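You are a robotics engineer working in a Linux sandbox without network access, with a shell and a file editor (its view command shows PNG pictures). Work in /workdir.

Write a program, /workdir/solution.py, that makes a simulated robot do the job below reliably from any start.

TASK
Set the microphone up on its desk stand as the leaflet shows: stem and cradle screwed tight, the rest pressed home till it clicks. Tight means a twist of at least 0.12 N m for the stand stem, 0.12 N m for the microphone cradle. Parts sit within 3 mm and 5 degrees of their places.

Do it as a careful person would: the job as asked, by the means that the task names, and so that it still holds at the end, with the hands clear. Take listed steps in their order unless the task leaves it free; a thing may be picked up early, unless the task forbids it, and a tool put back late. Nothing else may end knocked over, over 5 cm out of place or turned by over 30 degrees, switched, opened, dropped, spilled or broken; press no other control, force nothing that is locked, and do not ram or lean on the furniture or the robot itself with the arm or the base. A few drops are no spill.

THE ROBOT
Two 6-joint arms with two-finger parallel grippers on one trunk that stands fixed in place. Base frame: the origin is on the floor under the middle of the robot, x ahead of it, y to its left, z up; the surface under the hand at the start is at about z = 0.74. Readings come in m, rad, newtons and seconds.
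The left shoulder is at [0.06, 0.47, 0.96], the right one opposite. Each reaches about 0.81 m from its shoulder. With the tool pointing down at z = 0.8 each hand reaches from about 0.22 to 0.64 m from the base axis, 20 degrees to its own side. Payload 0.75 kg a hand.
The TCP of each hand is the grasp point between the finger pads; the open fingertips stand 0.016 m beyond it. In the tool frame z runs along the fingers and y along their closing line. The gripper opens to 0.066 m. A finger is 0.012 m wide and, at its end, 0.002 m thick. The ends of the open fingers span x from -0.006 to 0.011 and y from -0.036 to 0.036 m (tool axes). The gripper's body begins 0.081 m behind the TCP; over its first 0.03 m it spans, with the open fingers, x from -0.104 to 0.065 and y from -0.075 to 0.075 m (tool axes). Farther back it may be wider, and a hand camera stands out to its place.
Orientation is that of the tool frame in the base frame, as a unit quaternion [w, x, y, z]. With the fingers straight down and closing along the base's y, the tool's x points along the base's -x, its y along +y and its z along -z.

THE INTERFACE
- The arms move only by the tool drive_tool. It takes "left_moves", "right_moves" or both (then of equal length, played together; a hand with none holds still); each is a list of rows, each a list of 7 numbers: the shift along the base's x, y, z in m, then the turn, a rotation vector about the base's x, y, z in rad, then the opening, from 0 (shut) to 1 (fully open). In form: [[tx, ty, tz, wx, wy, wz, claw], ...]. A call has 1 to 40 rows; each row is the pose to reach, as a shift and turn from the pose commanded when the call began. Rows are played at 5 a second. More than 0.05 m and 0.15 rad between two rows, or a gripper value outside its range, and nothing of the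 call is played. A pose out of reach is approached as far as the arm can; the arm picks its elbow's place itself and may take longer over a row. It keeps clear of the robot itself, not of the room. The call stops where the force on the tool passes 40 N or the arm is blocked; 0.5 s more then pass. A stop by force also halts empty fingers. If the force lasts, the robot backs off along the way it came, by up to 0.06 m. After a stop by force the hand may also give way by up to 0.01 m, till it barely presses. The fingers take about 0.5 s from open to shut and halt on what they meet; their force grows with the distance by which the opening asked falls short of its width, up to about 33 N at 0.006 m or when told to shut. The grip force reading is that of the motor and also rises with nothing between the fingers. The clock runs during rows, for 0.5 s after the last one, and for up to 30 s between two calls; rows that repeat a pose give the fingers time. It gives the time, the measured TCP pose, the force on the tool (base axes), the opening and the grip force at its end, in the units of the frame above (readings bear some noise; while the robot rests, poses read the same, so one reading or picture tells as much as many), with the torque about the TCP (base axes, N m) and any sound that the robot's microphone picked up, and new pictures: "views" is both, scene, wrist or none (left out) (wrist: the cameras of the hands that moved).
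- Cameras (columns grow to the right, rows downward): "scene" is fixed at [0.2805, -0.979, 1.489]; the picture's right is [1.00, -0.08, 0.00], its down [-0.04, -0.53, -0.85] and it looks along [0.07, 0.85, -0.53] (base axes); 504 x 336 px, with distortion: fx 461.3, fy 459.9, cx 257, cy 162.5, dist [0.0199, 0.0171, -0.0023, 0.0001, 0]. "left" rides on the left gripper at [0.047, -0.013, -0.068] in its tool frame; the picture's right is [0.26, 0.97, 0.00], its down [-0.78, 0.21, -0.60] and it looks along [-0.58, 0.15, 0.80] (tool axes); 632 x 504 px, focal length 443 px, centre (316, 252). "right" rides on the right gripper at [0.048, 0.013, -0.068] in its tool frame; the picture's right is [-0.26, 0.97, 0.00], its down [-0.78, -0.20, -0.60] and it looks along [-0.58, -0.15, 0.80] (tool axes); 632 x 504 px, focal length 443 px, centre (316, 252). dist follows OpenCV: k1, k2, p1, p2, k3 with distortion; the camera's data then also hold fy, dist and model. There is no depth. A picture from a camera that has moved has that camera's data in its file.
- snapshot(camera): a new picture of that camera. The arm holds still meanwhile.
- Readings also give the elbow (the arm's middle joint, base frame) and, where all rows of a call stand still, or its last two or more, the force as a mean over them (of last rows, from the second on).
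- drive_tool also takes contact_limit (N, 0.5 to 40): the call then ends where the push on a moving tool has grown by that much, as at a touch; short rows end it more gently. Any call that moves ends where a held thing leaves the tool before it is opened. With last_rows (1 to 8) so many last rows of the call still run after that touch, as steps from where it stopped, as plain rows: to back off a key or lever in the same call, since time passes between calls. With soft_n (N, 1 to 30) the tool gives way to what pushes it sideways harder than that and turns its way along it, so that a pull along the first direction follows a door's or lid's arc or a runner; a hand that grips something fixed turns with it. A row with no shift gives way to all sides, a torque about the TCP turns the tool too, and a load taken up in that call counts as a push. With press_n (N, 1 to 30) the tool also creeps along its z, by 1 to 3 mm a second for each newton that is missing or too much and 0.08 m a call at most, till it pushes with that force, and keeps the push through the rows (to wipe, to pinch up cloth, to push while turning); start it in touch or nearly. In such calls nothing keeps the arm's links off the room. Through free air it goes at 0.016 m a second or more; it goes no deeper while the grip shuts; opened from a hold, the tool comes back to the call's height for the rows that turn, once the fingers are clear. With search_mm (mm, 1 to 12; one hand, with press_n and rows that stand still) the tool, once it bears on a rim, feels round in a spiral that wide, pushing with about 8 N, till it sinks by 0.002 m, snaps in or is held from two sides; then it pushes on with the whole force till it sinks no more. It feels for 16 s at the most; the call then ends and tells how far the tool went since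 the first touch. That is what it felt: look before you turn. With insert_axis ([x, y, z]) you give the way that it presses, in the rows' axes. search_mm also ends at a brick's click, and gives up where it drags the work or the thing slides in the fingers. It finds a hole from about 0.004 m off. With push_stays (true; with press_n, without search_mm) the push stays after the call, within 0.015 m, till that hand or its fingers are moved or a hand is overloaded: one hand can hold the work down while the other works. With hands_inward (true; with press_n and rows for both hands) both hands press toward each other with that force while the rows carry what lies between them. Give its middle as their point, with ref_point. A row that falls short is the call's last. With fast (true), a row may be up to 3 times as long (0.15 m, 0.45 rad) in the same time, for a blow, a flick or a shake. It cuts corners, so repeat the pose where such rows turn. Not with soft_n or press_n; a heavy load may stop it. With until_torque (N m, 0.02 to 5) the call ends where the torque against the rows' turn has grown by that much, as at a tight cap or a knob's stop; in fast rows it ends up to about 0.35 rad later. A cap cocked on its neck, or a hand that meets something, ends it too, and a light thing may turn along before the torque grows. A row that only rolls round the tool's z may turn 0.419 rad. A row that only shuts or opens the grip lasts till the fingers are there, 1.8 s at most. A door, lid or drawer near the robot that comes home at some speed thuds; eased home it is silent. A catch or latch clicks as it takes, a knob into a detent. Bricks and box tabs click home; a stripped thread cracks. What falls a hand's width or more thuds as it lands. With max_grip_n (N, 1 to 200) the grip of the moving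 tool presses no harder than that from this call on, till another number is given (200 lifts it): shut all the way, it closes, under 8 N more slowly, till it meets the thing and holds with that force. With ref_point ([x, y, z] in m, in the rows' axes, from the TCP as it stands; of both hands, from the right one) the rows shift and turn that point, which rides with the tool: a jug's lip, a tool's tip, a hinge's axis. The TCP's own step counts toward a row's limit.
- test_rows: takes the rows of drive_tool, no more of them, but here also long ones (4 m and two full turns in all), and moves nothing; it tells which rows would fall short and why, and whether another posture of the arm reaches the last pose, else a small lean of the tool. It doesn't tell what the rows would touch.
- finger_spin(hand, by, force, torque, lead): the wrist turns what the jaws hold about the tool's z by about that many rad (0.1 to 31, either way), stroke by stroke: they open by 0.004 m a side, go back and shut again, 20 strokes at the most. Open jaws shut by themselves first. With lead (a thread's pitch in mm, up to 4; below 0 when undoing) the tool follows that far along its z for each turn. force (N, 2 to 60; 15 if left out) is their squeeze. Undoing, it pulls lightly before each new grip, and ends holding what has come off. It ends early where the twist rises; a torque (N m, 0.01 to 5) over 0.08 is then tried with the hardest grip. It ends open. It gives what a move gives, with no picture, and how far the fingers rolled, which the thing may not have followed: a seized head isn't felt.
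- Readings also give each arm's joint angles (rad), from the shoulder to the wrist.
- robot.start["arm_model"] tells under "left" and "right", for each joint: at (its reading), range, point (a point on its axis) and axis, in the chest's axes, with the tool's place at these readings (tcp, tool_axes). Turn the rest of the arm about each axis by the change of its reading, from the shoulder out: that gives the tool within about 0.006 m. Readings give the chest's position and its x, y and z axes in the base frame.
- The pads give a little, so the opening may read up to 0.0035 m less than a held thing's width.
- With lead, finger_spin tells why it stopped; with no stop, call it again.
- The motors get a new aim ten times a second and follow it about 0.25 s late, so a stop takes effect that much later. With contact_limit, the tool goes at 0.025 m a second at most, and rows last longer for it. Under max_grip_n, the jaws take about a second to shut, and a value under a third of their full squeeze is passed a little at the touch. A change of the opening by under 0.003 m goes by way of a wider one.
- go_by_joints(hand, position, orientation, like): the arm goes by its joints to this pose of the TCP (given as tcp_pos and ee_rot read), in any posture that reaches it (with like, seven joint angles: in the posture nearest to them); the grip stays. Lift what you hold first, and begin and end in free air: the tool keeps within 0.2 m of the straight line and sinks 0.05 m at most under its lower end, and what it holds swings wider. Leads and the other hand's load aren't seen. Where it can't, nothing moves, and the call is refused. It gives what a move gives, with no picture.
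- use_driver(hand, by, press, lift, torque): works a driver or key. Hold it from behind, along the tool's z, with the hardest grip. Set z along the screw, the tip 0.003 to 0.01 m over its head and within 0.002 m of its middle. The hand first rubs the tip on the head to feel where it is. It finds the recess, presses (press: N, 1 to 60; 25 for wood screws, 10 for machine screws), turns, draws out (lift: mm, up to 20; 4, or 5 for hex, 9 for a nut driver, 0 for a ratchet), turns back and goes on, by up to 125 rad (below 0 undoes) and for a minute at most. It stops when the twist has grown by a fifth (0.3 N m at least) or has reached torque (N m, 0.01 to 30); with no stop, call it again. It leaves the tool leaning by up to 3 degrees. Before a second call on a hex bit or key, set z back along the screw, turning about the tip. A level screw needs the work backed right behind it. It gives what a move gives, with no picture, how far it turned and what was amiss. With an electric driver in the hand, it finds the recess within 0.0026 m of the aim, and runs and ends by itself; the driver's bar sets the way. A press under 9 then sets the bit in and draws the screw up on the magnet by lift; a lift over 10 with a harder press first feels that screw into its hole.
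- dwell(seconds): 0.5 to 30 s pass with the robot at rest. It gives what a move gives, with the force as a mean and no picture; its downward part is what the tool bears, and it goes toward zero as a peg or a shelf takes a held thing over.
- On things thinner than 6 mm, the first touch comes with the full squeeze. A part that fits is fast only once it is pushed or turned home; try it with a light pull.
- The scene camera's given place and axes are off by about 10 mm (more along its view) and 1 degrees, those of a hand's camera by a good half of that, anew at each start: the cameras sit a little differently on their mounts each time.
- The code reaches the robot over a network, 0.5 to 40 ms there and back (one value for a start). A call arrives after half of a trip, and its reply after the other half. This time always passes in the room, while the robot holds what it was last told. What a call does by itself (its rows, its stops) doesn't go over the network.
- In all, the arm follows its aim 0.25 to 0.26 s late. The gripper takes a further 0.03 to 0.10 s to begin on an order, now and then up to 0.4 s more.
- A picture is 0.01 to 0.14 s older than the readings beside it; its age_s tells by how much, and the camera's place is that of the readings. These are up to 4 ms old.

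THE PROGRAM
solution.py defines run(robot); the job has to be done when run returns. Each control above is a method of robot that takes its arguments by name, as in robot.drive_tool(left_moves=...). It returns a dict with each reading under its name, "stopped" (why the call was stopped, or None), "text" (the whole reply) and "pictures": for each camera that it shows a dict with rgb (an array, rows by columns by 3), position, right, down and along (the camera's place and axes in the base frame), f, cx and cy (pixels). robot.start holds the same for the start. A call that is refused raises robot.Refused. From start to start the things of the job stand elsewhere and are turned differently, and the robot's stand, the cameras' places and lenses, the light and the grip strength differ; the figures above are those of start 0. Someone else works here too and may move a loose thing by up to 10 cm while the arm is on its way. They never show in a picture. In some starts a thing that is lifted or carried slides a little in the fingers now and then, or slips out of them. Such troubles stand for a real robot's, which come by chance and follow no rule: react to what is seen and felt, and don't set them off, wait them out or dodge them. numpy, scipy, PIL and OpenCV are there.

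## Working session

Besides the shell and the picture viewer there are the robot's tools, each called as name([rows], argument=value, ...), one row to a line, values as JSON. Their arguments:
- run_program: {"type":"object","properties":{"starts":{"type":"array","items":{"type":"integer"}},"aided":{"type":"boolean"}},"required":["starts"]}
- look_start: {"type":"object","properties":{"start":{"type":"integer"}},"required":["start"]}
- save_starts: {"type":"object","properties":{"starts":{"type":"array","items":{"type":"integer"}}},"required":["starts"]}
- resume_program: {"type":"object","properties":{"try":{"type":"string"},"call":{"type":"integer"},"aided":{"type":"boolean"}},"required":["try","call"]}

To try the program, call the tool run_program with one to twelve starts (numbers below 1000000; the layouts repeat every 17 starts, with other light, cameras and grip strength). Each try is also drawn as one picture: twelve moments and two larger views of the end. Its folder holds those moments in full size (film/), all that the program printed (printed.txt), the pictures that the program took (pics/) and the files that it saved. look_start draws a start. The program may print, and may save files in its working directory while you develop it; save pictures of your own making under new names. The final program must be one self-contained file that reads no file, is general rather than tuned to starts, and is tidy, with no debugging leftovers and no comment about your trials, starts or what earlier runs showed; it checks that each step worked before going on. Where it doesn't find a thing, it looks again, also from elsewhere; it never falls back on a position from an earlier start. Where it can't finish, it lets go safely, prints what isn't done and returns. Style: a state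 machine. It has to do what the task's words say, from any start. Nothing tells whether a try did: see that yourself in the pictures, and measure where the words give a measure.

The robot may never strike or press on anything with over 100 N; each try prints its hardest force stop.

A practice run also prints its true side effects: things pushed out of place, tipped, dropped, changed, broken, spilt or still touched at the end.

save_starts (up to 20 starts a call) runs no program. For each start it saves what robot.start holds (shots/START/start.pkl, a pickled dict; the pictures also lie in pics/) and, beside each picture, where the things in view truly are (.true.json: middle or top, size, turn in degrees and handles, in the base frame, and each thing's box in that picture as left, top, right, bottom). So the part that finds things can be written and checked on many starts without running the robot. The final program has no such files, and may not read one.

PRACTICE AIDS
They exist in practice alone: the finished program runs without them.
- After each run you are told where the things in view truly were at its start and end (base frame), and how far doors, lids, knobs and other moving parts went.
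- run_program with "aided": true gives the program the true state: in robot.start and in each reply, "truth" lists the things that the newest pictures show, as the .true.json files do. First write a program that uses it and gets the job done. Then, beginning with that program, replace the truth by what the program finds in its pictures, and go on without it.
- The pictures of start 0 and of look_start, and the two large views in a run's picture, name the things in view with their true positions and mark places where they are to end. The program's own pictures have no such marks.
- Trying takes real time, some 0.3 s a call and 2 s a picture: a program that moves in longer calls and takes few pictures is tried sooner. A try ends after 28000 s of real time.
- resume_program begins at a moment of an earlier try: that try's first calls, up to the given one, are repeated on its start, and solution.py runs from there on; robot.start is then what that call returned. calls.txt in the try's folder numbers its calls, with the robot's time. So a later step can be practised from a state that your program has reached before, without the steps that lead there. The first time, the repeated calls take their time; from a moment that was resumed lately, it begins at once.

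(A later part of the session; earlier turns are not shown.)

```bash
cd /workdir; ls; wc -l src/*; cat src/74_plan.py
```

```text
__pycache__
bak
dev
final.py
lay.py
m1.png
m2.png
mk.sh
mont.py
o1.txt
o2.txt
pics
runs
shots
solution.py
src
start0
    17 src/00_head.py
   133 src/10_geom.py
    78 src/20_arm.py
   142 src/30_shapes.py
   191 src/40_picture.py
   406 src/50_world.py
   203 src/60_room.py
   263 src/70_hand.py
   224 src/72_scout.py
   328 src/74_plan.py
   413 src/80_job.py
  2398 total
# ---------------------------------------------------------------- choosing a hand and a grasp

HEADINGS, ROLLS = np.arange(72) * np.pi / 36, np.linspace(-2.7, 2.7, 55)
BACK_OFF, HIGH_BACK_OFF, LIFT, HOVER, SET_DOWN_FROM = 0.06, 0.08, 0.04, 0.016, 0.05
SOCKET = np.array([0.06015, 0, 0.028])
LONGEST_STROKE = 2.9
PROBES = grid(np.linspace(-7.2, 7.2, 37), np.linspace(-4, 4, 21), [0]) * MM


@dataclass(frozen=True)
class Grip:
    """A way to hold a part: at a height on its axis, from any of some sides.

    The tool is tilted from straight above, and may stop short of its full depth.
    """
    height: float
    tilt: float
    cost: float
    sides: int
    short: float = 0.0

    @property
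    def headings(self):
        return HEADINGS[::len(HEADINGS) // self.sides]

    def holds(self):
        return backed(grasps(Z * self.height, self.headings, self.tilt), self.short)


def usual_grips(height, *tilts, cost=0.0, sides=len(HEADINGS)):
    return [Grip(height, tilt, cost + 0.12 * i, sides) for i, tilt in enumerate(tilts)]


def spare_grips(height, short, cost=0.4, sides=len(HEADINGS)):
    """Grips for a part that has fallen over, with the camera on either side of it."""
    return [Grip(height, sign * tilt, cost + 0.6 * tilt - 0.2 * sign, sides, short)
            for sign in (1, -1) for tilt in (0.9, 1.05, 1.25, 1.4, 1.57, 1.75, 1.9, 2.1, 2.3)]


@dataclass(frozen=True)
class Part:
    """A part's place in the base's axes, and how it is gripped.

    Lowered on to its partner, it can meet the rim at entry over its seat, and is past the rim at inside.
    It can be seated only while the pads hold it between the two heights in firm.
    """
    partner: str
    seat: np.ndarray
    entry: float
    inside: float
    firm: tuple
    grips: list
    turning_height: float = None
    back_off: float = BACK_OFF


PARTS = {
    "stem": Part("base", pose(Z * 0.0208), 0.0095, 0.0063, (0.022, 0.062),
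                 usual_grips(0.04, 0, 0.3, 0.6, 0.9, 1.2) + spare_grips(0.046, 0.003), 0.014),
    "cradle": Part("stem", pose(Z * 0.0908), 0.0102, 0.0067, (0.02, 0.041),
                   usual_grips(0.029, 0, 0.3, 0.6, 0.9) + spare_grips(0.027, 0.002), 0.028),
    "body": Part("cradle", pose(Z * 0.112), 0.026, 0.02, (0.035, 0.078),
                 usual_grips(0.062, 0.6, 0.3, 0.9, 1.2) + spare_grips(0.06, 0.002)),
    "grille": Part("body", pose(Z * 0.197), 0.034, 0.024, (0.012, 0.037),
                   usual_grips(0.024, 0.6, 0.9, 0.3) + spare_grips(0.026, 0.002)),
    "shield": Part("base", pose((0.06015, 0, 0.0124)), 0.0148, 0.0096, (0.03, 0.108),
                   usual_grips(0.044, 1.08, 1.02, cost=-0.6, sides=2) + usual_grips(0.128, 1.25, 1.4)
                   + usual_grips(0.078, 1.25, 1.4, cost=1) + spare_grips(0.051, 0.006, sides=2)
                   + spare_grips(0.128, 0.005) + spare_grips(0.09, 0.005, 1.2), back_off=0.035),
}


def grasps(point, headings, tilt):
    """Tool poses, in a thing's axes, that have a point of it between the pads."""
    return pose(point, pointing(headings, tilt)) @ pose(-PAD)


def width_in(name, hold):
    """The width of a thing where a tool pose in its axes has it between the pads."""
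    return SHAPES[name].width(pad_height(hold))


def opening_for(name, hold, fallen=False):
    return min(FULL_OPENING, width_in(name, hold) + (GAP if fallen else 0.03))


def backed(tools, distance=BACK_OFF):
    return tools @ pose(-distance * Z)


def standing_off(tools, distance=BACK_OFF):
    """Poses short of a grasp from which the camera has the thing well in view."""
    return tools @ pose((0.018, 0, -distance))


def ease(Q):
    """How easy postures are, up to 1: under 0 at a joint's end, at full stretch or with a straight wrist."""
    margin = np.minimum(Q - JOINT_LOW, JOINT_HIGH - Q).min(-1)
    worst = np.min([margin / 0.25 - 0.1, (Q[..., 2] - 0.48) / 0.35, (np.abs(Q[..., 4]) - 0.15) / 0.35], 0)
    return np.nan_to_num(np.minimum(worst, 1), nan=-1)


def likeliest_hole(misses, eye):
    """Where to try next for a hole that is believed to be at the origin, after meeting its rim at some points.

    The belief is least sure along the line of sight from the eye.
    """
    probes = PROBES @ spin(2, np.arctan2(eye[1], eye[0])).T

    def would_enter(points):
        return np.exp(-(np.linalg.norm((probes[:, None] - points)[..., :2], axis=2) / (1.1 * MM)) ** 4)

    chance = np.exp(-np.linalg.norm(PROBES / [1.8, 0.8, 1], axis=1) / MM)
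    chance *= np.prod(1 - 0.85 * would_enter(np.reshape(misses, (-1, 3))), 1)
    return probes[np.argmax(would_enter(probes) @ chance)]


class Planner:
    """Rates the ways to take hold of things and to bring them to their places."""

    def __init__(self, world, room, hands):
        self.world, self.room, self.hands = world, room, hands

    def rate(self, hand, tools, passed, width, touching, load=None, extra=Solids()):
        """How good each tool pose is to work at (not at all up to 0), given the poses passed on the way."""
        Q = hand.joints(tools, np.zeros(6))
        score = ease(Q)
        for T in (tools, *passed):
            good = score > 0
            P = hand.joints(T[good], Q[good])
            free = self.room.clearance(hand.side, P, width, load, touching, extra)
            score[good] = np.min([score[good], (free - 0.002) / 0.016, ease(P) + 0.4], 0)
        return np.where(score > 0, score + 0.2 * np.nan_to_num(np.cos(Q[:, 3] / 2) * np.cos(Q[:, 5] / 2)), -9)

    def rate_picks(self, hand, name, T, holds):
        """Rates taking up a part that is at T with each of some holds of one grip."""
        tools = T @ holds
        passed = standing_off(tools), backed(tools, BACK_OFF / 2), shifted(tools, LIFT * Z)
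        return self.rate(hand, tools, passed, opening_for(name, holds[0], lean_of(T) > 0.5), (name, "table"))

    def rate_places(self, hand, name, hold, turns):
        """Rates seating a part that is held in one way, turned about its axis by each of the turns."""
        part = PARTS[name]
        if not part.firm[0] < pad_height(hold) < part.firm[1]:
            return np.full(len(turns), -9.0)
        tools = self.world.where("base") @ part.seat @ pose(R=spin(2, turns)) @ hold
        above = shifted(tools, Z * (part.entry + HOVER))
        passed = above, backed(tools, part.back_off / 2), backed(tools, part.back_off)
        score = self.rate(hand, tools, passed, opening_for(name, hold), (name,))
        carried = self.rate(hand, above, [], width_in(name, hold), (part.partner, "base"), (name, inverse(hold)))
        return np.minimum(score, carried + 0.3)

    def seatable(self, hand, name, grip):
        """How good each hold of a grip is for seating a part. The shield fits two ways round, the rest any way."""
        score = self.rate_places(hand, name, grip.holds()[0], grip.headings)
        return np.maximum(score, 0.6 * np.roll(score, grip.sides // 2) if name == "shield" else score.max())

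    def usable(self, hand, name, grip):
        """Like seatable; but a high hold, from which the other hand can take the part and seat it, counts too."""
        if grip.height < PARTS[name].firm[1]:
            return self.seatable(hand, name, grip)
        taker = self.room.other_hand(hand.side)
        can_seat = any(self.seatable(taker, name, low).max() > 0 for low in PARTS[name].grips[:2])
        return np.where(can_seat, 0.3 + 0.2 * np.cos(grip.headings) ** 2, -9)

    def ways(self, name):
        return [(hand, grip) for hand in self.hands.values() for grip in PARTS[name].grips]

    def best_pick(self, name, T, ways, usable):
        """The best of some ways to take up a part that is at T, as its score, hand and hold.

        A hold that has to be given up again on the table is the last choice.
        """
        options = [(-np.inf, None, None)]
        for hand, grip in ways:
            holds = grip.holds()
            picks = self.rate_picks(hand, name, T, holds)
            if picks.max() > 0:
                places = usable(hand, name, grip)
                direct = np.minimum(picks, places) + 0.2 * (picks + places)
                score = np.where(places > 0, direct, 0.7 * picks - 5) - grip.cost
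                options += [(score[i], hand, holds[i]) for i in np.flatnonzero(picks > 0)]
        return max(options, key=lambda option: option[0])

    def pick(self, name):
        """The best hand and hold to take up a part. One that is hemmed in is gripped higher or lower than usual."""
        for shift in np.array([0, -0.5, 0.5, -1, 1]) * min(0.016, 0.18 * SHAPES[name].height):
            ways = [(hand, replace(grip, height=grip.height + shift)) for hand, grip in self.ways(name)]
            _, hand, hold = self.best_pick(name, self.world.where(name), ways, self.usable)
            if hand:
                return hand, hold
        raise Trouble(f"no hand can take up the {name}")

    def place(self, hand, name):
        """The best turn about its axis with which to seat a held part, or None."""
        turns = np.array([0, np.pi]) if name == "shield" else HEADINGS
        score = self.rate_places(hand, name, inverse(self.world.where(name)), turns)
        return pose(R=spin(2, turns[score.argmax()])) if score.max() > 0 else None

    def put_down(self, hand, name):
        """A free place near by and a stance for a held part, if possible such that it can be taken up for seating."""
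        world, shape, held = self.world, SHAPES[name], self.world.where(name)
        hold, now = inverse(held), hand.tool @ held
        level = pose(R=spin(2, np.array([0, np.pi]) + (name != "shield") * np.arctan2(hold[0, 1], hold[1, 1])))
        stances = np.array([*shape.stance(FALLEN_PITCHES[name][0]) @ level] + [pose()] * (name != "shield"))
        cells = now[:3, 3] * [1, 1, 0] + grid(*[np.linspace(-0.32, 0.32, 17)] * 2, [TABLE])
        cells = cells[(np.abs(cells - WORK_MIDDLE - world.where("base")[1, 3] * Y)[:, :2] < WORK_SPAN).all(1)]
        poses = (pose(R=spin(2, yaw_of(now))) @ turned(0.524)[:, None] @ stances).reshape(-1, 1, 4, 4)
        poses = shifted(poses, cells).reshape(-1, 4, 4)
        tools = shifted(poses, 0.004 * Z) @ hold
        score = self.rate(hand, tools, [shifted(tools, SET_DOWN_FROM * Z), backed(tools)], hand.width + GAP,
                          ("table",), (name, held))
        good = score > max(0, 0.7 * score.max())
        if not good.any():
            raise Trouble(f"there is no place to put the {name} down")
        poses, cost = poses[good], travel_length(hand.joints(tools[good], np.zeros(6)) - hand.q)
        cost -= 3 * np.minimum(world.solids().distance(shape.middle(poses)), 0.1)
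        usable = functools.cache(self.usable)
        ways = [(taker, grip) for taker, grip in self.ways(name) if usable(taker, name, grip).max() > 0]
        some = {*np.argsort(cost)[:8], *self.room.random.permutation(len(poses))[:24]}
        return poses[max(some, key=lambda i: min(self.best_pick(name, poses[i], ways, usable)[0], 0.7) - cost[i])]

    def hand_over(self, giver, taker, name):
        """A posture in which the giver holds a part out, and the hold with which the other hand takes it, or None."""
        held, options = self.world.where(name), []
        cells = grid([0.34, 0.4, 0.46], np.arange(-0.15, 0.16, 0.05), [0.86, 0.94, 1.02], HEADINGS[::3])
        poses = pose(cells[:, :3], spin(2, cells[:, 3]))
        tools = poses @ inverse(held)
        giving = np.minimum(self.rate(giver, tools, [backed(tools)], 0.04, (), (name, held)), 1)
        free = np.minimum(self.world.solids().distance(cells[:, :3]), 0.12)
        awkward = 0.4 * np.linalg.norm(cells[:, :3] - WORK_MIDDLE, axis=1) - 1.5 * free
        for grip in PARTS[name].grips[:6]:
            holds, places = grip.holds(), self.usable(taker, name, grip)
            gaps = SHAPES[name].solids.distance(apply(holds, BODY_BALLS[:, :3]).reshape(-1, 3)).reshape(len(holds), -1)
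            good = (places > 0) & ((gaps - BODY_BALLS[:, 3]).min(1) > 0.01)
            holds, places = holds[good], places[good]
            takes = poses[:, None] @ holds
            apart = -(takes[..., :3, 2] * tools[:, None, :3, 2]).sum(-1)
            promise = np.minimum(np.minimum(giving[:, None], places), ease(taker.joints(takes, np.zeros(6))))
            promise = np.where(promise > 0, promise + 0.5 * np.clip(apart + 1, 0, 1.7), -9).max(1, initial=-9)
            for i in np.argsort(awkward - promise)[:min(20, np.sum(promise > 0))]:
                q = giver.joints(tools[i], np.zeros(6))
                arm, part = self.room.arm_solids(giver.side, q, 0.04), SHAPES[name].solids.placed(poses[i])
                score = np.min([self.rate(taker, standing_off(takes[i]), [], 0.04, (), extra=arm + part),
                                self.rate(taker, takes[i], [], 0.04, (), extra=arm), places], 0) + 0.1 * places
                if score.max() > 0:
                    merit = min(score.max(), giving[i] + 0.1) - grip.cost - awkward[i]
                    options.append((merit, q, holds[score.argmax()]))
        return max(options, key=lambda option: option[0])[1:] if options else None

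    def upright_posture(self, hand, name, T):
        height = PARTS[name].turning_height + PAD[2]
        return hand.joints(pose(T[..., :3, 3] + Z * height, pointing(0, 0)), np.zeros(6)) * [1, 1, 1, 1, 1, 0]

    def roll_room(self, hand, name):
        """For each of the ROLLS, the room that an upright hand has at a part on the stand, and on its way there."""
        Q = self.upright_posture(hand, name, self.world.where(name)) + np.outer(ROLLS, np.eye(6)[5])
        if ease(Q).max() <= 0:
            return np.zeros((2, len(Q)))
        T, width = self.world.tool(hand.side, Q), SHAPES[name].width(PARTS[name].turning_height) + GAP
        passed = T, backed(T, HIGH_BACK_OFF / 2), backed(T, HIGH_BACK_OFF), standing_off(T, HIGH_BACK_OFF)
        free = [np.where(within_range(P), self.room.clearance(hand.side, P, width, None, (name, "base", "stem")), 1)
                for P in hand.joints(np.array(passed), Q)]
        return free[0], np.min(free, 0)

    def stroke(self, name):
        """A hand that can turn a part on the stand far with its tool upright, or None.

        With it come the first and the last roll of a stroke, and the roll at which to come and go.
        """
        rooms = {hand: self.roll_room(hand, name) for hand in self.hands.values()}
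        for margin, least in ((0.015, 18), (0.008, 12), (0.003, 6)):
            for hand, (free, overhead) in rooms.items():
                labels, _ = ndimage.label(free > margin)
                span = labels == np.bincount(labels, labels > 0).argmax()
                if labels.any() and span.sum() >= least and overhead[span].max() > margin:
                    rolls = ROLLS[span]
                    spare = max(0, rolls[-1] - rolls[0] - LONGEST_STROKE) / 2
                    way_in = np.minimum(overhead[span], 0.03) - 0.002 * np.abs(rolls - rolls[0] - spare)
                    return hand, rolls[0] + spare, rolls[-1] - spare, rolls[way_in.argmax()]
        return None

    def upright_ease(self, T):
        """How easily the better hand gets upright over the cradle's seat, for poses of the base."""
        return np.max([ease(self.upright_posture(hand, "cradle", shifted(T @ PARTS["cradle"].seat, 0.007 * Z)))
                       for hand in self.hands.values()], 0)

    def base_room(self, poses):
        """The room that the base has on the table at each of some poses."""
        world = self.world
        others = world.solids([*world.group("base"), *(name for name in PARTS if world.rest(name) == ON_STAND)])
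        return np.min([others.distance(apply(poses, np.array([[x, 0, 0.01]]))[:, 0]) - radius
                       for x, radius in ((0, 0.055), (0.06, 0.016))], 0)

    def base_nearer(self):
        """The least motion of the base over free table that brings it within easy reach of an upright hand."""
        T = self.world.where("base")
        shifts = grid(np.arange(-0.15, 0.1501, 0.005), np.arange(-0.15, 0.1501, 0.005), [0])
        length = np.linalg.norm(shifts, axis=1)
        free = np.min([self.base_room(shifted(T, part * shifts)) for part in (0.25, 0.5, 0.75, 1)], 0)
        easy = self.upright_ease(shifted(T, shifts))
        score = np.minimum(easy, 0.6) + 15 * np.minimum(free, 0.02) - 4 * length - 40 * np.maximum(length - 0.04, 0)
        score[(easy < 0.15) | (free < 0.004)] = -np.inf
        if not np.isfinite(score.max()):
            raise Trouble("the base cannot be brought within reach")
        return pose(shifts[score.argmax()])

    def base_back(self, home):
        """The motion that turns the base as it was at home and brings it close to there, as far as there is room."""
        T, parts = self.world.where("base"), np.linspace(0, 1, 11)
        shift = (home - T)[:3, 3] * [1, 1, 0]
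        shift = unit(shift) * max(0, np.linalg.norm(shift) - 0.025)
        turns = spin(2, parts * yaw_of(inverse(T) @ home))
        motions = pose(T[:3, 3] + np.outer(parts, shift), turns) @ pose(-T[:3, 3])
        free = self.base_room(motions @ T)
        return motions[np.argmin(np.r_[free >= min(free[0], 0.004), False]) - 1]

    def drag(self, motion):
        """The best hand and grasp on the base's socket for giving the base a motion."""
        holds = np.vstack([grasps(SOCKET, HEADINGS[::18], tilt) for tilt in (0.1, 0.35, 0.6, 0.85)])
        tools = self.world.where("base") @ holds
        passed = standing_off(tools), motion @ tools, motion @ backed(tools)
        opening = width_in("base", holds[0]) + GAP
        scores = {hand: self.rate(hand, tools, passed, opening, ("base",)) for hand in self.hands.values()}
        hand = max(scores, key=lambda hand: scores[hand].max())
        if scores[hand].max() <= 0:
            raise Trouble("no hand can take hold of the base")
        return hand, holds[scores[hand].argmax()]
```

```bash
cd /workdir; cat src/80_job.py; cat dev/back.py; cat dev/fake.py
```

```text
# ---------------------------------------------------------------- the job

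LOOSE, ENTERED, FAST, CHECKED = "not put on", "put on but not fast", "fast but not checked", "done"
STIFF_TWIST, TIGHT_TWIST, AMPLE_TWIST = 0.09, 0.19, 0.36
MOST_SHIFT, MOST_TURN = 0.04, np.radians(15)
MOST_TROUBLES = 12


class Job:
    """The state machine. Each state is a method that returns the next state; the last returns None."""

    def __init__(self, robot):
        self.robot, self.world = robot, World()
        self.room = Room(self.world)
        self.hands = {side: Hand(robot, side, self.world, self.room) for side in ("right", "left")}
        for side, hand in self.hands.items():
            self.world.add(View(side, robot.start["pictures"][side], hand.q, hand.width))
        self.scout = Scout(self.world, self.room, self.hands)
        self.planner = Planner(self.world, self.room, self.hands)
        self.stage = dict.fromkeys(PARTS, LOOSE)
        self.name = self.hand = self.lie = self.missing = None
        self.stiff, self.troubles_in_hand, self.misses = False, 0, []
        self.presses, self.has_clicked = 0, False
        self.home, self.slides_back = None, 0
        self.troubles = dict.fromkeys([None, *PARTS], 0)

    def run(self):
        state = self.survey
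        while state:
            try:
                state = state()
            except Exception as trouble:
                print("Trouble:", trouble)
                self.missing = getattr(trouble, "missing", self.missing)
                self.troubles[self.name] += getattr(trouble, "weight", 1)
                state = self.recover if self.troubles[self.name] < 2 * MOST_TROUBLES else self.finish

    # ---- helpers

    @property
    def part(self):
        return PARTS[self.name]

    @property
    def opening(self):
        """How far the fingers open to let go of the held part."""
        return min(FULL_OPENING, self.hand.width + 0.031)

    def seat(self):
        return self.world.where("base") @ self.part.seat

    def off_seat(self, q=None):
        """The part's pose in the axes of its seat; if it is held, also for another posture of the arm."""
        T, side = self.world.where(self.name), self.world.held_by(self.name)
        if side:
            T = self.world.tool(side, self.hands[side].q if q is None else q) @ T
        return inverse(self.seat()) @ T

    def is_on(self, highest=None):
        """Whether the part is over its seat, and past the rim or else not over a given height."""
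        *across, height = self.off_seat()[:3, 3]
        highest = highest or (self.part.entry + self.part.inside) / 2 - 0.3 * MM
        return np.hypot(*across) < 7 * MM and -4 * MM < height < highest

    def over_seat(self, height):
        """The pose that the held part is to have at a height over its seat."""
        return self.seat() @ pose(height * Z) @ self.lie

    def aim(self, height):
        return self.over_seat(height) @ inverse(self.world.where(self.name))

    def reach_for(self, hand, name, hold, opening, distance=BACK_OFF):
        """Brings the open fingers round a thing, looking at it from close by first."""
        hand.grip(opening)
        hand.travel(hand.joints(hand.eased(standing_off(self.world.where(name) @ hold, distance)), np.zeros(6)))
        view = self.scout.glance(hand, name)
        least = CLEARLY_SEEN - 0.03 * (1 + self.troubles[self.name])
        if self.world.rest(name) == ON_TABLE and (self.world.shows([view], name) or 0) < least:
            raise Missing(name)
        hand.move(hand.eased(backed(self.world.where(name) @ hold, distance / 2)))
        hand.settle(self.world.where(name) @ hold, PAD, within=2 * MM)

    def close_on(self, hand, name, hold):
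        """Looks once more, centres the fingers and grips."""
        self.scout.glance(hand, name)
        hand.settle(self.world.where(name) @ hold, PAD)
        hand.grip(0)
        if not -0.0045 < hand.width - width_in(name, hold) < 0.002:
            raise Trouble(f"the fingers did not close on the {name}")

    def line_up(self, offset):
        """Brings the held part to just over the rim, at an offset from the middle."""
        self.lie[:3, 3] = offset
        for _ in range(3):
            self.hand.settle(self.aim(self.part.entry + 4 * MM), self.world.where(self.name)[:3, 3], 0.8 * MM, 0.004)
            self.scout.glance(self.hand, self.name, "base")
            if np.linalg.norm((self.off_seat()[:3, 3] - offset)[:2]) < 1.2 * MM:
                break

    def take_over(self, hand):
        """Notes that the part now goes with the hand."""
        self.hand, self.troubles_in_hand, self.misses, hand.clicked = hand, 0, [], False
        self.world.put(self.name, inverse(hand.tool) @ self.world.where(self.name), IN_HAND, hand.side)

    def let_go(self):
        """Leaves the part on the stand."""
        hand, height = self.hand, np.clip(self.off_seat()[2, 3], 0, self.part.entry)
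        hand.push(0.5)
        self.world.put(self.name, self.seat() @ pose(height * Z, self.lie[:3, :3]), ON_STAND)
        hand.grip(self.opening)
        hand.back_off(self.part.back_off)

    def set_down(self):
        """Lowers the held part on to a free spot of the table till it bears, and leaves it there."""
        world, hand = self.world, self.scout.use(self.hand)
        world.refit(hand.view(), self.name)
        T = self.planner.put_down(hand, self.name)
        hand.travel(hand.joints(shifted(T, SET_DOWN_FROM * Z) @ inverse(world.where(self.name)), np.zeros(6)))
        world.refit(hand.view(), self.name)
        hand.clicked = False
        hand.lower(shifted(T, -0.015 * Z), 3)
        hand.push(0.5)
        world.put(self.name, shifted(T, (hand.tool @ world.where(self.name) - T)[:3, 3] * [1, 1, 0]),
                  ON_TABLE if lean_of(T) < 0.1 else FALLEN, spread=2)
        hand.grip(hand.width + GAP)
        hand.back_off(BACK_OFF)

    def slide_base(self, motion):
        """Takes the base by its socket and slides it over the table."""
        world = self.world
        hand, hold = self.planner.drag(motion)
        opening = width_in("base", hold) + GAP
        self.reach_for(self.scout.use(hand), "base", hold, opening)
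        self.close_on(hand, "base", hold)
        start = hand.tool
        hand.settle(motion @ start, step=0.004, within=1.5 * MM)
        for name in ["base"] + [self.name] * (world.rest(self.name) == ON_STAND):
            world.renew(name, hand.tool @ inverse(start) @ world.where(name))
        hand.grip(opening)
        hand.back_off(BACK_OFF)
        self.scout.glance(hand, "base")

    def base_has_strayed(self):
        if not self.home or "base" not in self.world.things:
            return False
        off = inverse(self.world.spot_pose(self.home)) @ self.world.where("base")
        return bool(np.hypot(*off[:2, 3]) > MOST_SHIFT or abs(yaw_of(off)) > MOST_TURN)

    # ---- states

    def survey(self):
        self.scout.survey()
        self.home = self.world.things["base"][0]
        return self.choose

    def choose(self):
        """Picks the next step from what is done and what is in hand."""
        self.name = next((name for name, stage in self.stage.items() if stage != CHECKED), None)
        if not self.name or self.troubles[self.name] > MOST_TROUBLES:
            return self.finish
        if self.world.lost:
            return self.find
        if self.world.held_by(self.name):
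            return self.carry if self.troubles_in_hand < 3 else self.regrip
        stage = self.stage[self.name]
        if stage == FAST:
            return self.check
        if self.part.turning_height and self.planner.upright_ease(self.world.where("base")) < 0.2 * (stage == LOOSE):
            return self.draw_base_near
        if not self.part.turning_height and stage == LOOSE and self.slides_back < 3 and self.base_has_strayed():
            return self.put_base_back
        return self.screw if stage == ENTERED and self.part.turning_height else self.pick

    def find(self):
        """Looks for what is missing. Where someone else has put the base is its home from then on."""
        for name, (place, _) in sorted(self.world.lost.items(), key=lambda item: item[0] != "base"):
            self.scout.find(name)
            if name == "base" and np.linalg.norm(self.world.where(name)[:3, 3] - place) > 0.03:
                self.home = self.world.things[name][0]
        if self.world.rest(self.name) != ON_STAND:
            self.stage[self.name] = LOOSE
        elif self.stage[self.name] == LOOSE and self.is_on():
            self.stage[self.name] = ENTERED
        return self.choose

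    def draw_base_near(self):
        """Slides the base a little, so that an upright hand reaches over it."""
        self.slide_base(self.planner.base_nearer())
        return self.choose

    def put_base_back(self):
        """Slides the base back after it was drawn near or has crept along with the screwing."""
        self.slides_back += 1
        self.slide_base(self.planner.base_back(self.world.spot_pose(self.home)))
        return self.choose

    def pick(self):
        hand, hold = self.planner.pick(self.name)
        opening = opening_for(self.name, hold, lean_of(self.world.where(self.name)) > 0.5)
        self.reach_for(self.scout.use(hand), self.name, hold, opening)
        self.close_on(hand, self.name, hold)
        self.take_over(hand)
        if self.stage[self.name] == ENTERED:
            self.lie = pose(R=spin(2, yaw_of(self.off_seat())))
            return self.press
        hand.move(shifted(hand.tool, LIFT * Z), step=0.006)
        self.scout.glance(hand, self.name)
        return self.carry

    def regrip(self):
        """Gives up a hold with which the part does not go on."""
        return self.hand_over if self.name == "shield" and self.troubles_in_hand < 5 else self.put_down

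    def put_down(self):
        """Puts the part down in order to take it up in a better way."""
        self.troubles[self.name] += 1
        self.set_down()
        return self.choose

    def hand_over(self):
        giver, opening = self.hand, self.opening
        taker = self.room.other_hand(giver.side)
        if not (plan := self.planner.hand_over(giver, taker, self.name)):
            return self.put_down
        posture, hold = plan
        giver.travel(posture)
        self.scout.glance(giver, self.name)
        held = self.world.things[self.name]
        self.world.put(self.name, giver.tool @ self.world.where(self.name), HELD_OUT)
        try:
            self.reach_for(taker, self.name, hold, opening_for(self.name, hold))
            self.close_on(taker, self.name, hold)
        except Exception as trouble:
            self.world.things[self.name] = held
            raise Trouble(f"the {self.name} was not handed over: {trouble}")
        giver.grip(opening)
        self.take_over(taker)
        giver.back_off(BACK_OFF)
        self.scout.glance(taker, self.name)
        self.troubles[self.name] += 1
        return self.choose

    def carry(self):
        """Brings the held part over its partner."""
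        hand, part = self.hand, self.part
        self.lie = self.planner.place(hand, self.name)
        if self.lie is None:
            return self.regrip
        mouth = apply(self.seat(), grid([-0.012, 0.012], [-0.012, 0.012], part.entry + np.array([-0.02, -0.01, 0])))
        self.scout.peek(self.scout.use(hand), self.aim(part.entry + HOVER), "base", mouth)
        hand.travel(hand.joints(self.aim(part.entry + HOVER)))
        self.scout.glance(hand, self.name, "base")
        return self.enter

    def enter(self):
        """Lowers the held part past its partner's rim, and tries again close by where it meets the rim."""
        hand, part = self.hand, self.part
        hand.clicked, drifts = False, []
        for _ in range(8):
            if self.planner.place(hand, self.name) is None:
                raise Trouble(f"the {self.name} has slid in the fingers")
            eye = (inverse(self.seat()) @ hand.tool @ self.world.mount(hand.side))[:3, 3]
            offset = likeliest_hole([self.off_seat(q)[:3, 3] for q in self.misses], eye)
            offset = offset - sum(drifts) / (len(drifts) + 1)
            self.line_up(offset)
            for q in hand.lower(self.over_seat(part.inside - 2 * MM), 5 if part.turning_height else 3)[:1]:
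                self.misses.append(q)
                drifts.append((self.off_seat(q)[:3, 3] - offset) * [1, 1, 0])
            self.world.put(self.name, self.world.where(self.name), IN_HAND, hand.side)
            self.scout.glance(hand, self.name, "base")
            if self.is_on():
                self.stage[self.name], self.lie[:2, 3] = ENTERED, self.off_seat()[:2, 3] / 2
                self.presses, self.has_clicked = 0, False
                return self.start_thread if part.turning_height else self.press
            hand.move(shifted(hand.tool, max(0.004, part.entry + 0.004 - self.off_seat()[2, 3]) * Z))
        raise Trouble(f"the {self.name} does not go on")

    def start_thread(self):
        """Gives the part its first bit of a turn, so that it stays on when let go."""
        hand, turns = self.hand, pose(R=spin(2, -0.07 * np.arange(9)))
        tools = self.over_seat(self.off_seat()[2, 3]) @ turns @ inverse(self.world.where(self.name))
        passed = backed(tools), backed(tools, BACK_OFF / 2)
        good = self.planner.rate(hand, tools, passed, self.opening, (self.name,)) > 0.15
        count = max(1, np.argmin(np.r_[good & within_range(hand.joints(tools)), False]))
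        hand.follow(hand.joints(tools[:count]), 4)
        self.lie, self.stiff = self.lie @ turns[count - 1], False
        self.let_go()
        return self.choose

    def screw(self):
        """Turns the part down stroke by stroke with an upright hand, till it is tight."""
        stroke = self.planner.stroke(self.name)
        if not stroke:
            return self.draw_base_near
        hand, first, last, way_in = stroke
        width = SHAPES[self.name].width(self.part.turning_height)
        opening = min(width + GAP, FULL_OPENING)

        def hold(roll):
            T = self.world.where(self.name)
            q = self.planner.upright_posture(hand, self.name, T) + [0, 0, 0, 0, 0, roll]
            return inverse(T) @ self.world.tool(hand.side, q) @ pose(-1.5 * MM * X)

        self.reach_for(self.scout.use(hand), self.name, hold(way_in), opening, HIGH_BACK_OFF)
        for _ in range(int(45 / (last - first))):
            hand.roll(first - hand.q[5], 0.3)
            self.scout.glance(hand, self.name, "base")
            if not self.is_on(self.part.entry + 2 * MM):
                raise Missing(self.name)
            hand.settle(self.world.where(self.name) @ hold(first), PAD)
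            hand.grip(0)
            if abs(hand.width - width) > 0.0045:
                raise Trouble(f"the fingers did not close on the {self.name}")
            if not self.stiff:
                hand.push(8)
                self.stiff = bool(hand.roll(last - first, 0.1, until_torque=0.1)["stopped"])
            tight = self.stiff and self.tighten(hand, last + 0.1)
            hand.push(0.5)
            hand.grip(opening)
            if tight:
                self.stage[self.name] = FAST
                hand.roll(way_in - hand.q[5], 0.3)
                hand.back_off(HIGH_BACK_OFF)
                return self.check
        raise Trouble(f"the {self.name} does not come tight")

    def tighten(self, hand, last):
        """Twists on in small steps up to the last roll, pressing the base to the table. Returns whether it is tight."""
        hand.push(10)
        twists = [0, 0]
        while hand.q[5] < last:
            hand.roll(0.025 if twists[-1] > TIGHT_TWIST else 0.05, 0.1, hold=3)
            twists.append(hand.twist)
            if twists[-1] > AMPLE_TWIST or sum(twist > TIGHT_TWIST for twist in twists) >= 14:
                return True
            if len(twists) > 7 and np.mean(twists[-4:]) < STIFF_TWIST:
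                self.stiff = False
                break
        return False

    def press(self):
        """Pushes the part down till it clicks."""
        hand = self.hand
        hand.lower(self.over_seat(-0.008), 9 + 4 * min(self.presses, 2))
        hand.push(6)
        if not hand.clicked:
            self.scout.glance(hand, self.name, "base")
            if not self.is_on():
                self.stage[self.name] = LOOSE
                raise Trouble(f"the {self.name} has missed its place")
        self.let_go()
        self.presses, self.has_clicked = self.presses + 1, self.has_clicked or hand.clicked
        if not self.has_clicked and self.presses < 3:
            raise Trouble(f"the {self.name} did not click")
        self.stage[self.name] = FAST
        return self.check

    def check(self):
        """Looks whether the part sits in its place."""
        self.scout.inspect(self.name)
        if not self.is_on(2.5 * MM) or lean_of(self.off_seat()) > 0.07:
            self.stage[self.name] = ENTERED
            raise Trouble(f"the {self.name} is not in its place")
        self.world.fix(self.name, "base", self.part.seat)
        self.stage[self.name] = CHECKED
        return self.choose

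    def recover(self):
        """Gets the hands clear after a failed step and notes what has gone missing."""
        world, name = self.world, self.name
        if name is None:
            return self.survey
        for hand in sorted(self.hands.values(), key=lambda hand: bool(hand.load)):
            if hand.load:
                hand.grip(0)
            if hand.has_dropped:
                place = (hand.tool @ hand.load[1])[:3, 3]
                world.lose(name, np.r_[place[:2], TABLE])
                self.stage[name] = LOOSE
            if not hand.load:
                hand.clear_out()
            elif self.stage[name] == ENTERED:
                self.let_go()
            else:
                self.troubles_in_hand += 1
                hand.withdraw(0.03 * Z)
        doubtful = [self.missing]
        if world.rest(name) != ON_STAND:
            doubtful.append(name)
        elif self.missing in ("base", name):
            doubtful = ["base", name]
        for thing in doubtful:
            if thing in world.things and not world.held_by(thing):
                world.lose(thing, world.where(thing)[:3, 3])
        self.missing = None
        return self.choose

    def finish(self):
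        """Puts down what is still held, takes the hands away and tells how the job stands."""
        for hand in sorted(self.hands.values(), key=lambda hand: not hand.load):
            steps = [self.set_down, hand.lower_load, hand.clear_out] if hand.load else []
            for step in steps + [lambda: self.scout.park(hand)]:
                try:
                    step()
                except Exception as trouble:
                    print("Trouble:", trouble)
        left = [f"the {name} is {stage}" for name, stage in self.stage.items() if stage != CHECKED]
        left += ["the base is not back in its place"] * self.base_has_strayed()
        print("Not done: " + "; ".join(left) + "." if left else "The microphone is set up.")


def run(robot):
    Job(robot).run()
# dry runs in which the base has crept by the end of the screwing
__name__='x';exec(open('/workdir/dev/fake.py').read())
for yaw,d in eval(sys.argv[2]):
  for L in eval(sys.argv[1]):
    def hook(job,n,rng,notes):
        w=job.world
        if n=='check' and job.name=='cradle':
            T=w.where('base');sh=SHOULDER[job.hand.side]-T[:3,3];sh=unit(sh*[1,1,0])*d
            M=pose(T[:3,3]+sh,spin(2,yaw))@pose(-T[:3,3])
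            for m in('base','cradle'): w.renew(m,M@w.where(m))
        if n=='finish':
            B=inverse(w.spot_pose(job.home))@w.where('base');notes.append('END %.0fmm %.0fdeg'%(np.hypot(*B[:2,3])*1e3,np.degrees(yaw_of(B))))
    dry(L,0,hook)
# kinematic dry run of the state machine: fake.py layouts [seed] ; seed>0 moves things
exec(open('/workdir/dev/lib.py').read())
exec(open('/workdir/src/80_job.py').read())
V0,D0=thaw('/workdir/runs/036_start11')
import traceback
class FR:
    class Refused(Exception): pass
    start=pickle.load(open('/workdir/shots/0/start.pkl','rb'))
def room_free(d,r): return d[0]<.22-r and d[1]<.37-r and d[1]>-.24+r and np.hypot(d[0]-.01,d[1]-.29)>.04+r
def dry(layout,seed=0,hook=None,verbose=False):
    job=Job(FR());w=job.world;room=job.room;P=shot_truth(layout);rng=np.random.default_rng(seed*100+layout);notes=[];stat=dict(rows=0,minfree=1,where='')
    for n in('base','holder','stem','cradle','body','grille'): w.put(n,P[n])
    w.fix('shield','holder',pose())
    if seed:
        for n in rng.choice(['base','holder','stem','cradle','body','grille'],2,replace=False):
            for _ in range(100):
                a=rng.uniform(0,7);T=shifted(w.where(n),rng.uniform(.04,.1)*np.array([np.cos(a),np.sin(a),0]))
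                if w.solids(w.group(n)).distance(T[None,:3,3]+.01*Z)[0]>(.09 if n=='base' else .05) and room_free(T[:3,3]-P['base'][:3,3],.07 if n=='base' else .03) and .26<T[0,3]<(.52 if n=='base' else .64): w.renew(n,T);notes.append('moved %s %s'%(n,T[:2,3].round(2)));break
    c=CLUTTER_CORNER+CLUTTER_STEP*grid(*map(np.arange,CLUTTER_CELLS));b=P['base'][:3,3];d=c-b;taken=(((c[:,0]>b[0]+.23)|((d[:,1]>.37)&(abs(d[:,0]-.04)<.08))|((d[:,1]<-.24)&(d[:,2]<(-.22-d[:,1])*1.5)))&(c[:,2]<TABLE+.18)|(np.hypot(d[:,0]-.01,d[:,1]-.29)<.028)&(d[:,2]<.11)).reshape(CLUTTER_CELLS)
    room.clutter=(ndimage.distance_transform_edt(~taken)-ndimage.distance_transform_edt(taken))*CLUTTER_STEP
    turned_={'a':0}
    def patch(h):
        def follow(Q,push=0,hold=0,**k):
            Q=np.array(Q);assert np.isfinite(Q).all()
            if not within_range(Q).all(): notes.append('RANGE %s %s %s'%(stat['state'],job.name,Q[~within_range(Q)][0].round(2)))
            t=[job.name,'base','table']+([job.part.partner,'holder'] if job.name else [])
            free=room.clearance(h.side,Q[within_range(Q)],h.width,h.load,t,room.other_arm(h.side) if stat['state']!='hand_over' else Solids())
            if len(free) and free.min()<stat['minfree']: stat['minfree']=free.min();stat['where']='%s %s %s'%(stat['state'],job.name,[f.name for f in traceback.extract_stack()[-4:-1]])
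            h.q=Q[-1];stat['rows']+=len(Q)+hold+2.5
            if h.load and stat['state']=='press' and job.off_seat()[2,3]<.001:
                h.clicked=True;h.q=h.joints(job.aim(0))
            return dict(stopped=None)
        def grip(x):
            h.claw=min(1,x/FULL_OPENING);stat['rows']+=5
            n='base' if stat['state'] in('draw_base_near','put_base_back') else job.name;h.width=x or (h.width if h.load else width_in(n,inverse(w.where(n))@h.tool)-.001)
            return dict(stopped=None)
        def roll(a,step,hold=0,**k):
            h.q=h.q+np.eye(6)[5]*a;stat['rows']+=abs(a)/step+hold+2.5;h.twist=.3
            if k:
                turned_['a']+=a
                if turned_['a']>24:
                    turned_['a']=0;h.q=h.q-np.eye(6)[5]*a/2;w.put(job.name,job.seat(),ON_STAND);return dict(stopped='torque')
            return dict(stopped=None)
        h.follow,h.grip,h.roll,h.view=follow,grip,roll,lambda:w.views[0]
    for h in job.hands.values(): patch(h)
    job.scout.fit=w.refit=lambda *a:None;w.observe=lambda *a:None;w.shows=lambda *a:1;job.scout.survey=lambda:None
    for n in 'survey find draw_base_near put_base_back pick hand_over carry enter start_thread screw press check recover finish put_down give_up'.split():
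        if hasattr(job,n):
            def g(n=n,f=getattr(job,n)):
                stat['state']=n
                if verbose: print(n,job.name,job.hand and job.hand.side,file=sys.stderr)
                if n in('draw_base_near','put_base_back','hand_over','put_down','give_up'): notes.append(n+' '+str(job.name))
                if n=='recover': notes.append('TROUBLE %s: %s'%(job.name,OUT.getvalue().strip().split('Trouble:')[-1]))
                if n=='screw': notes.append('stroke %s'%((s:=job.planner.stroke(job.name)) and '%s %.1f'%(s[0].side[0],s[2]-s[1])))
                if hook: hook(job,n,rng,notes)
                try: return f()
                except Trouble: raise
                except Exception: traceback.print_exc();raise
            setattr(job,n,g)
    import io,contextlib;t=time.time();OUT=io.StringIO()
    with contextlib.redirect_stdout(OUT): job.run()
    print(layout,seed,'OK' if set(job.stage.values())=={CHECKED} else 'FAIL','%.0fs cpu %.0fs'%(stat['rows']/5,time.time()-t),'free %.0f at %s'%(stat['minfree']*1e3,stat['where']),'; '.join(dict.fromkeys(notes)),flush=True)
    return job
if __name__=='__main__':
    for seed in eval(sys.argv[2]) if len(sys.argv)>2 else [0]:
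        for L in eval(sys.argv[1]): dry(L,seed,verbose=len(sys.argv)>3)
```

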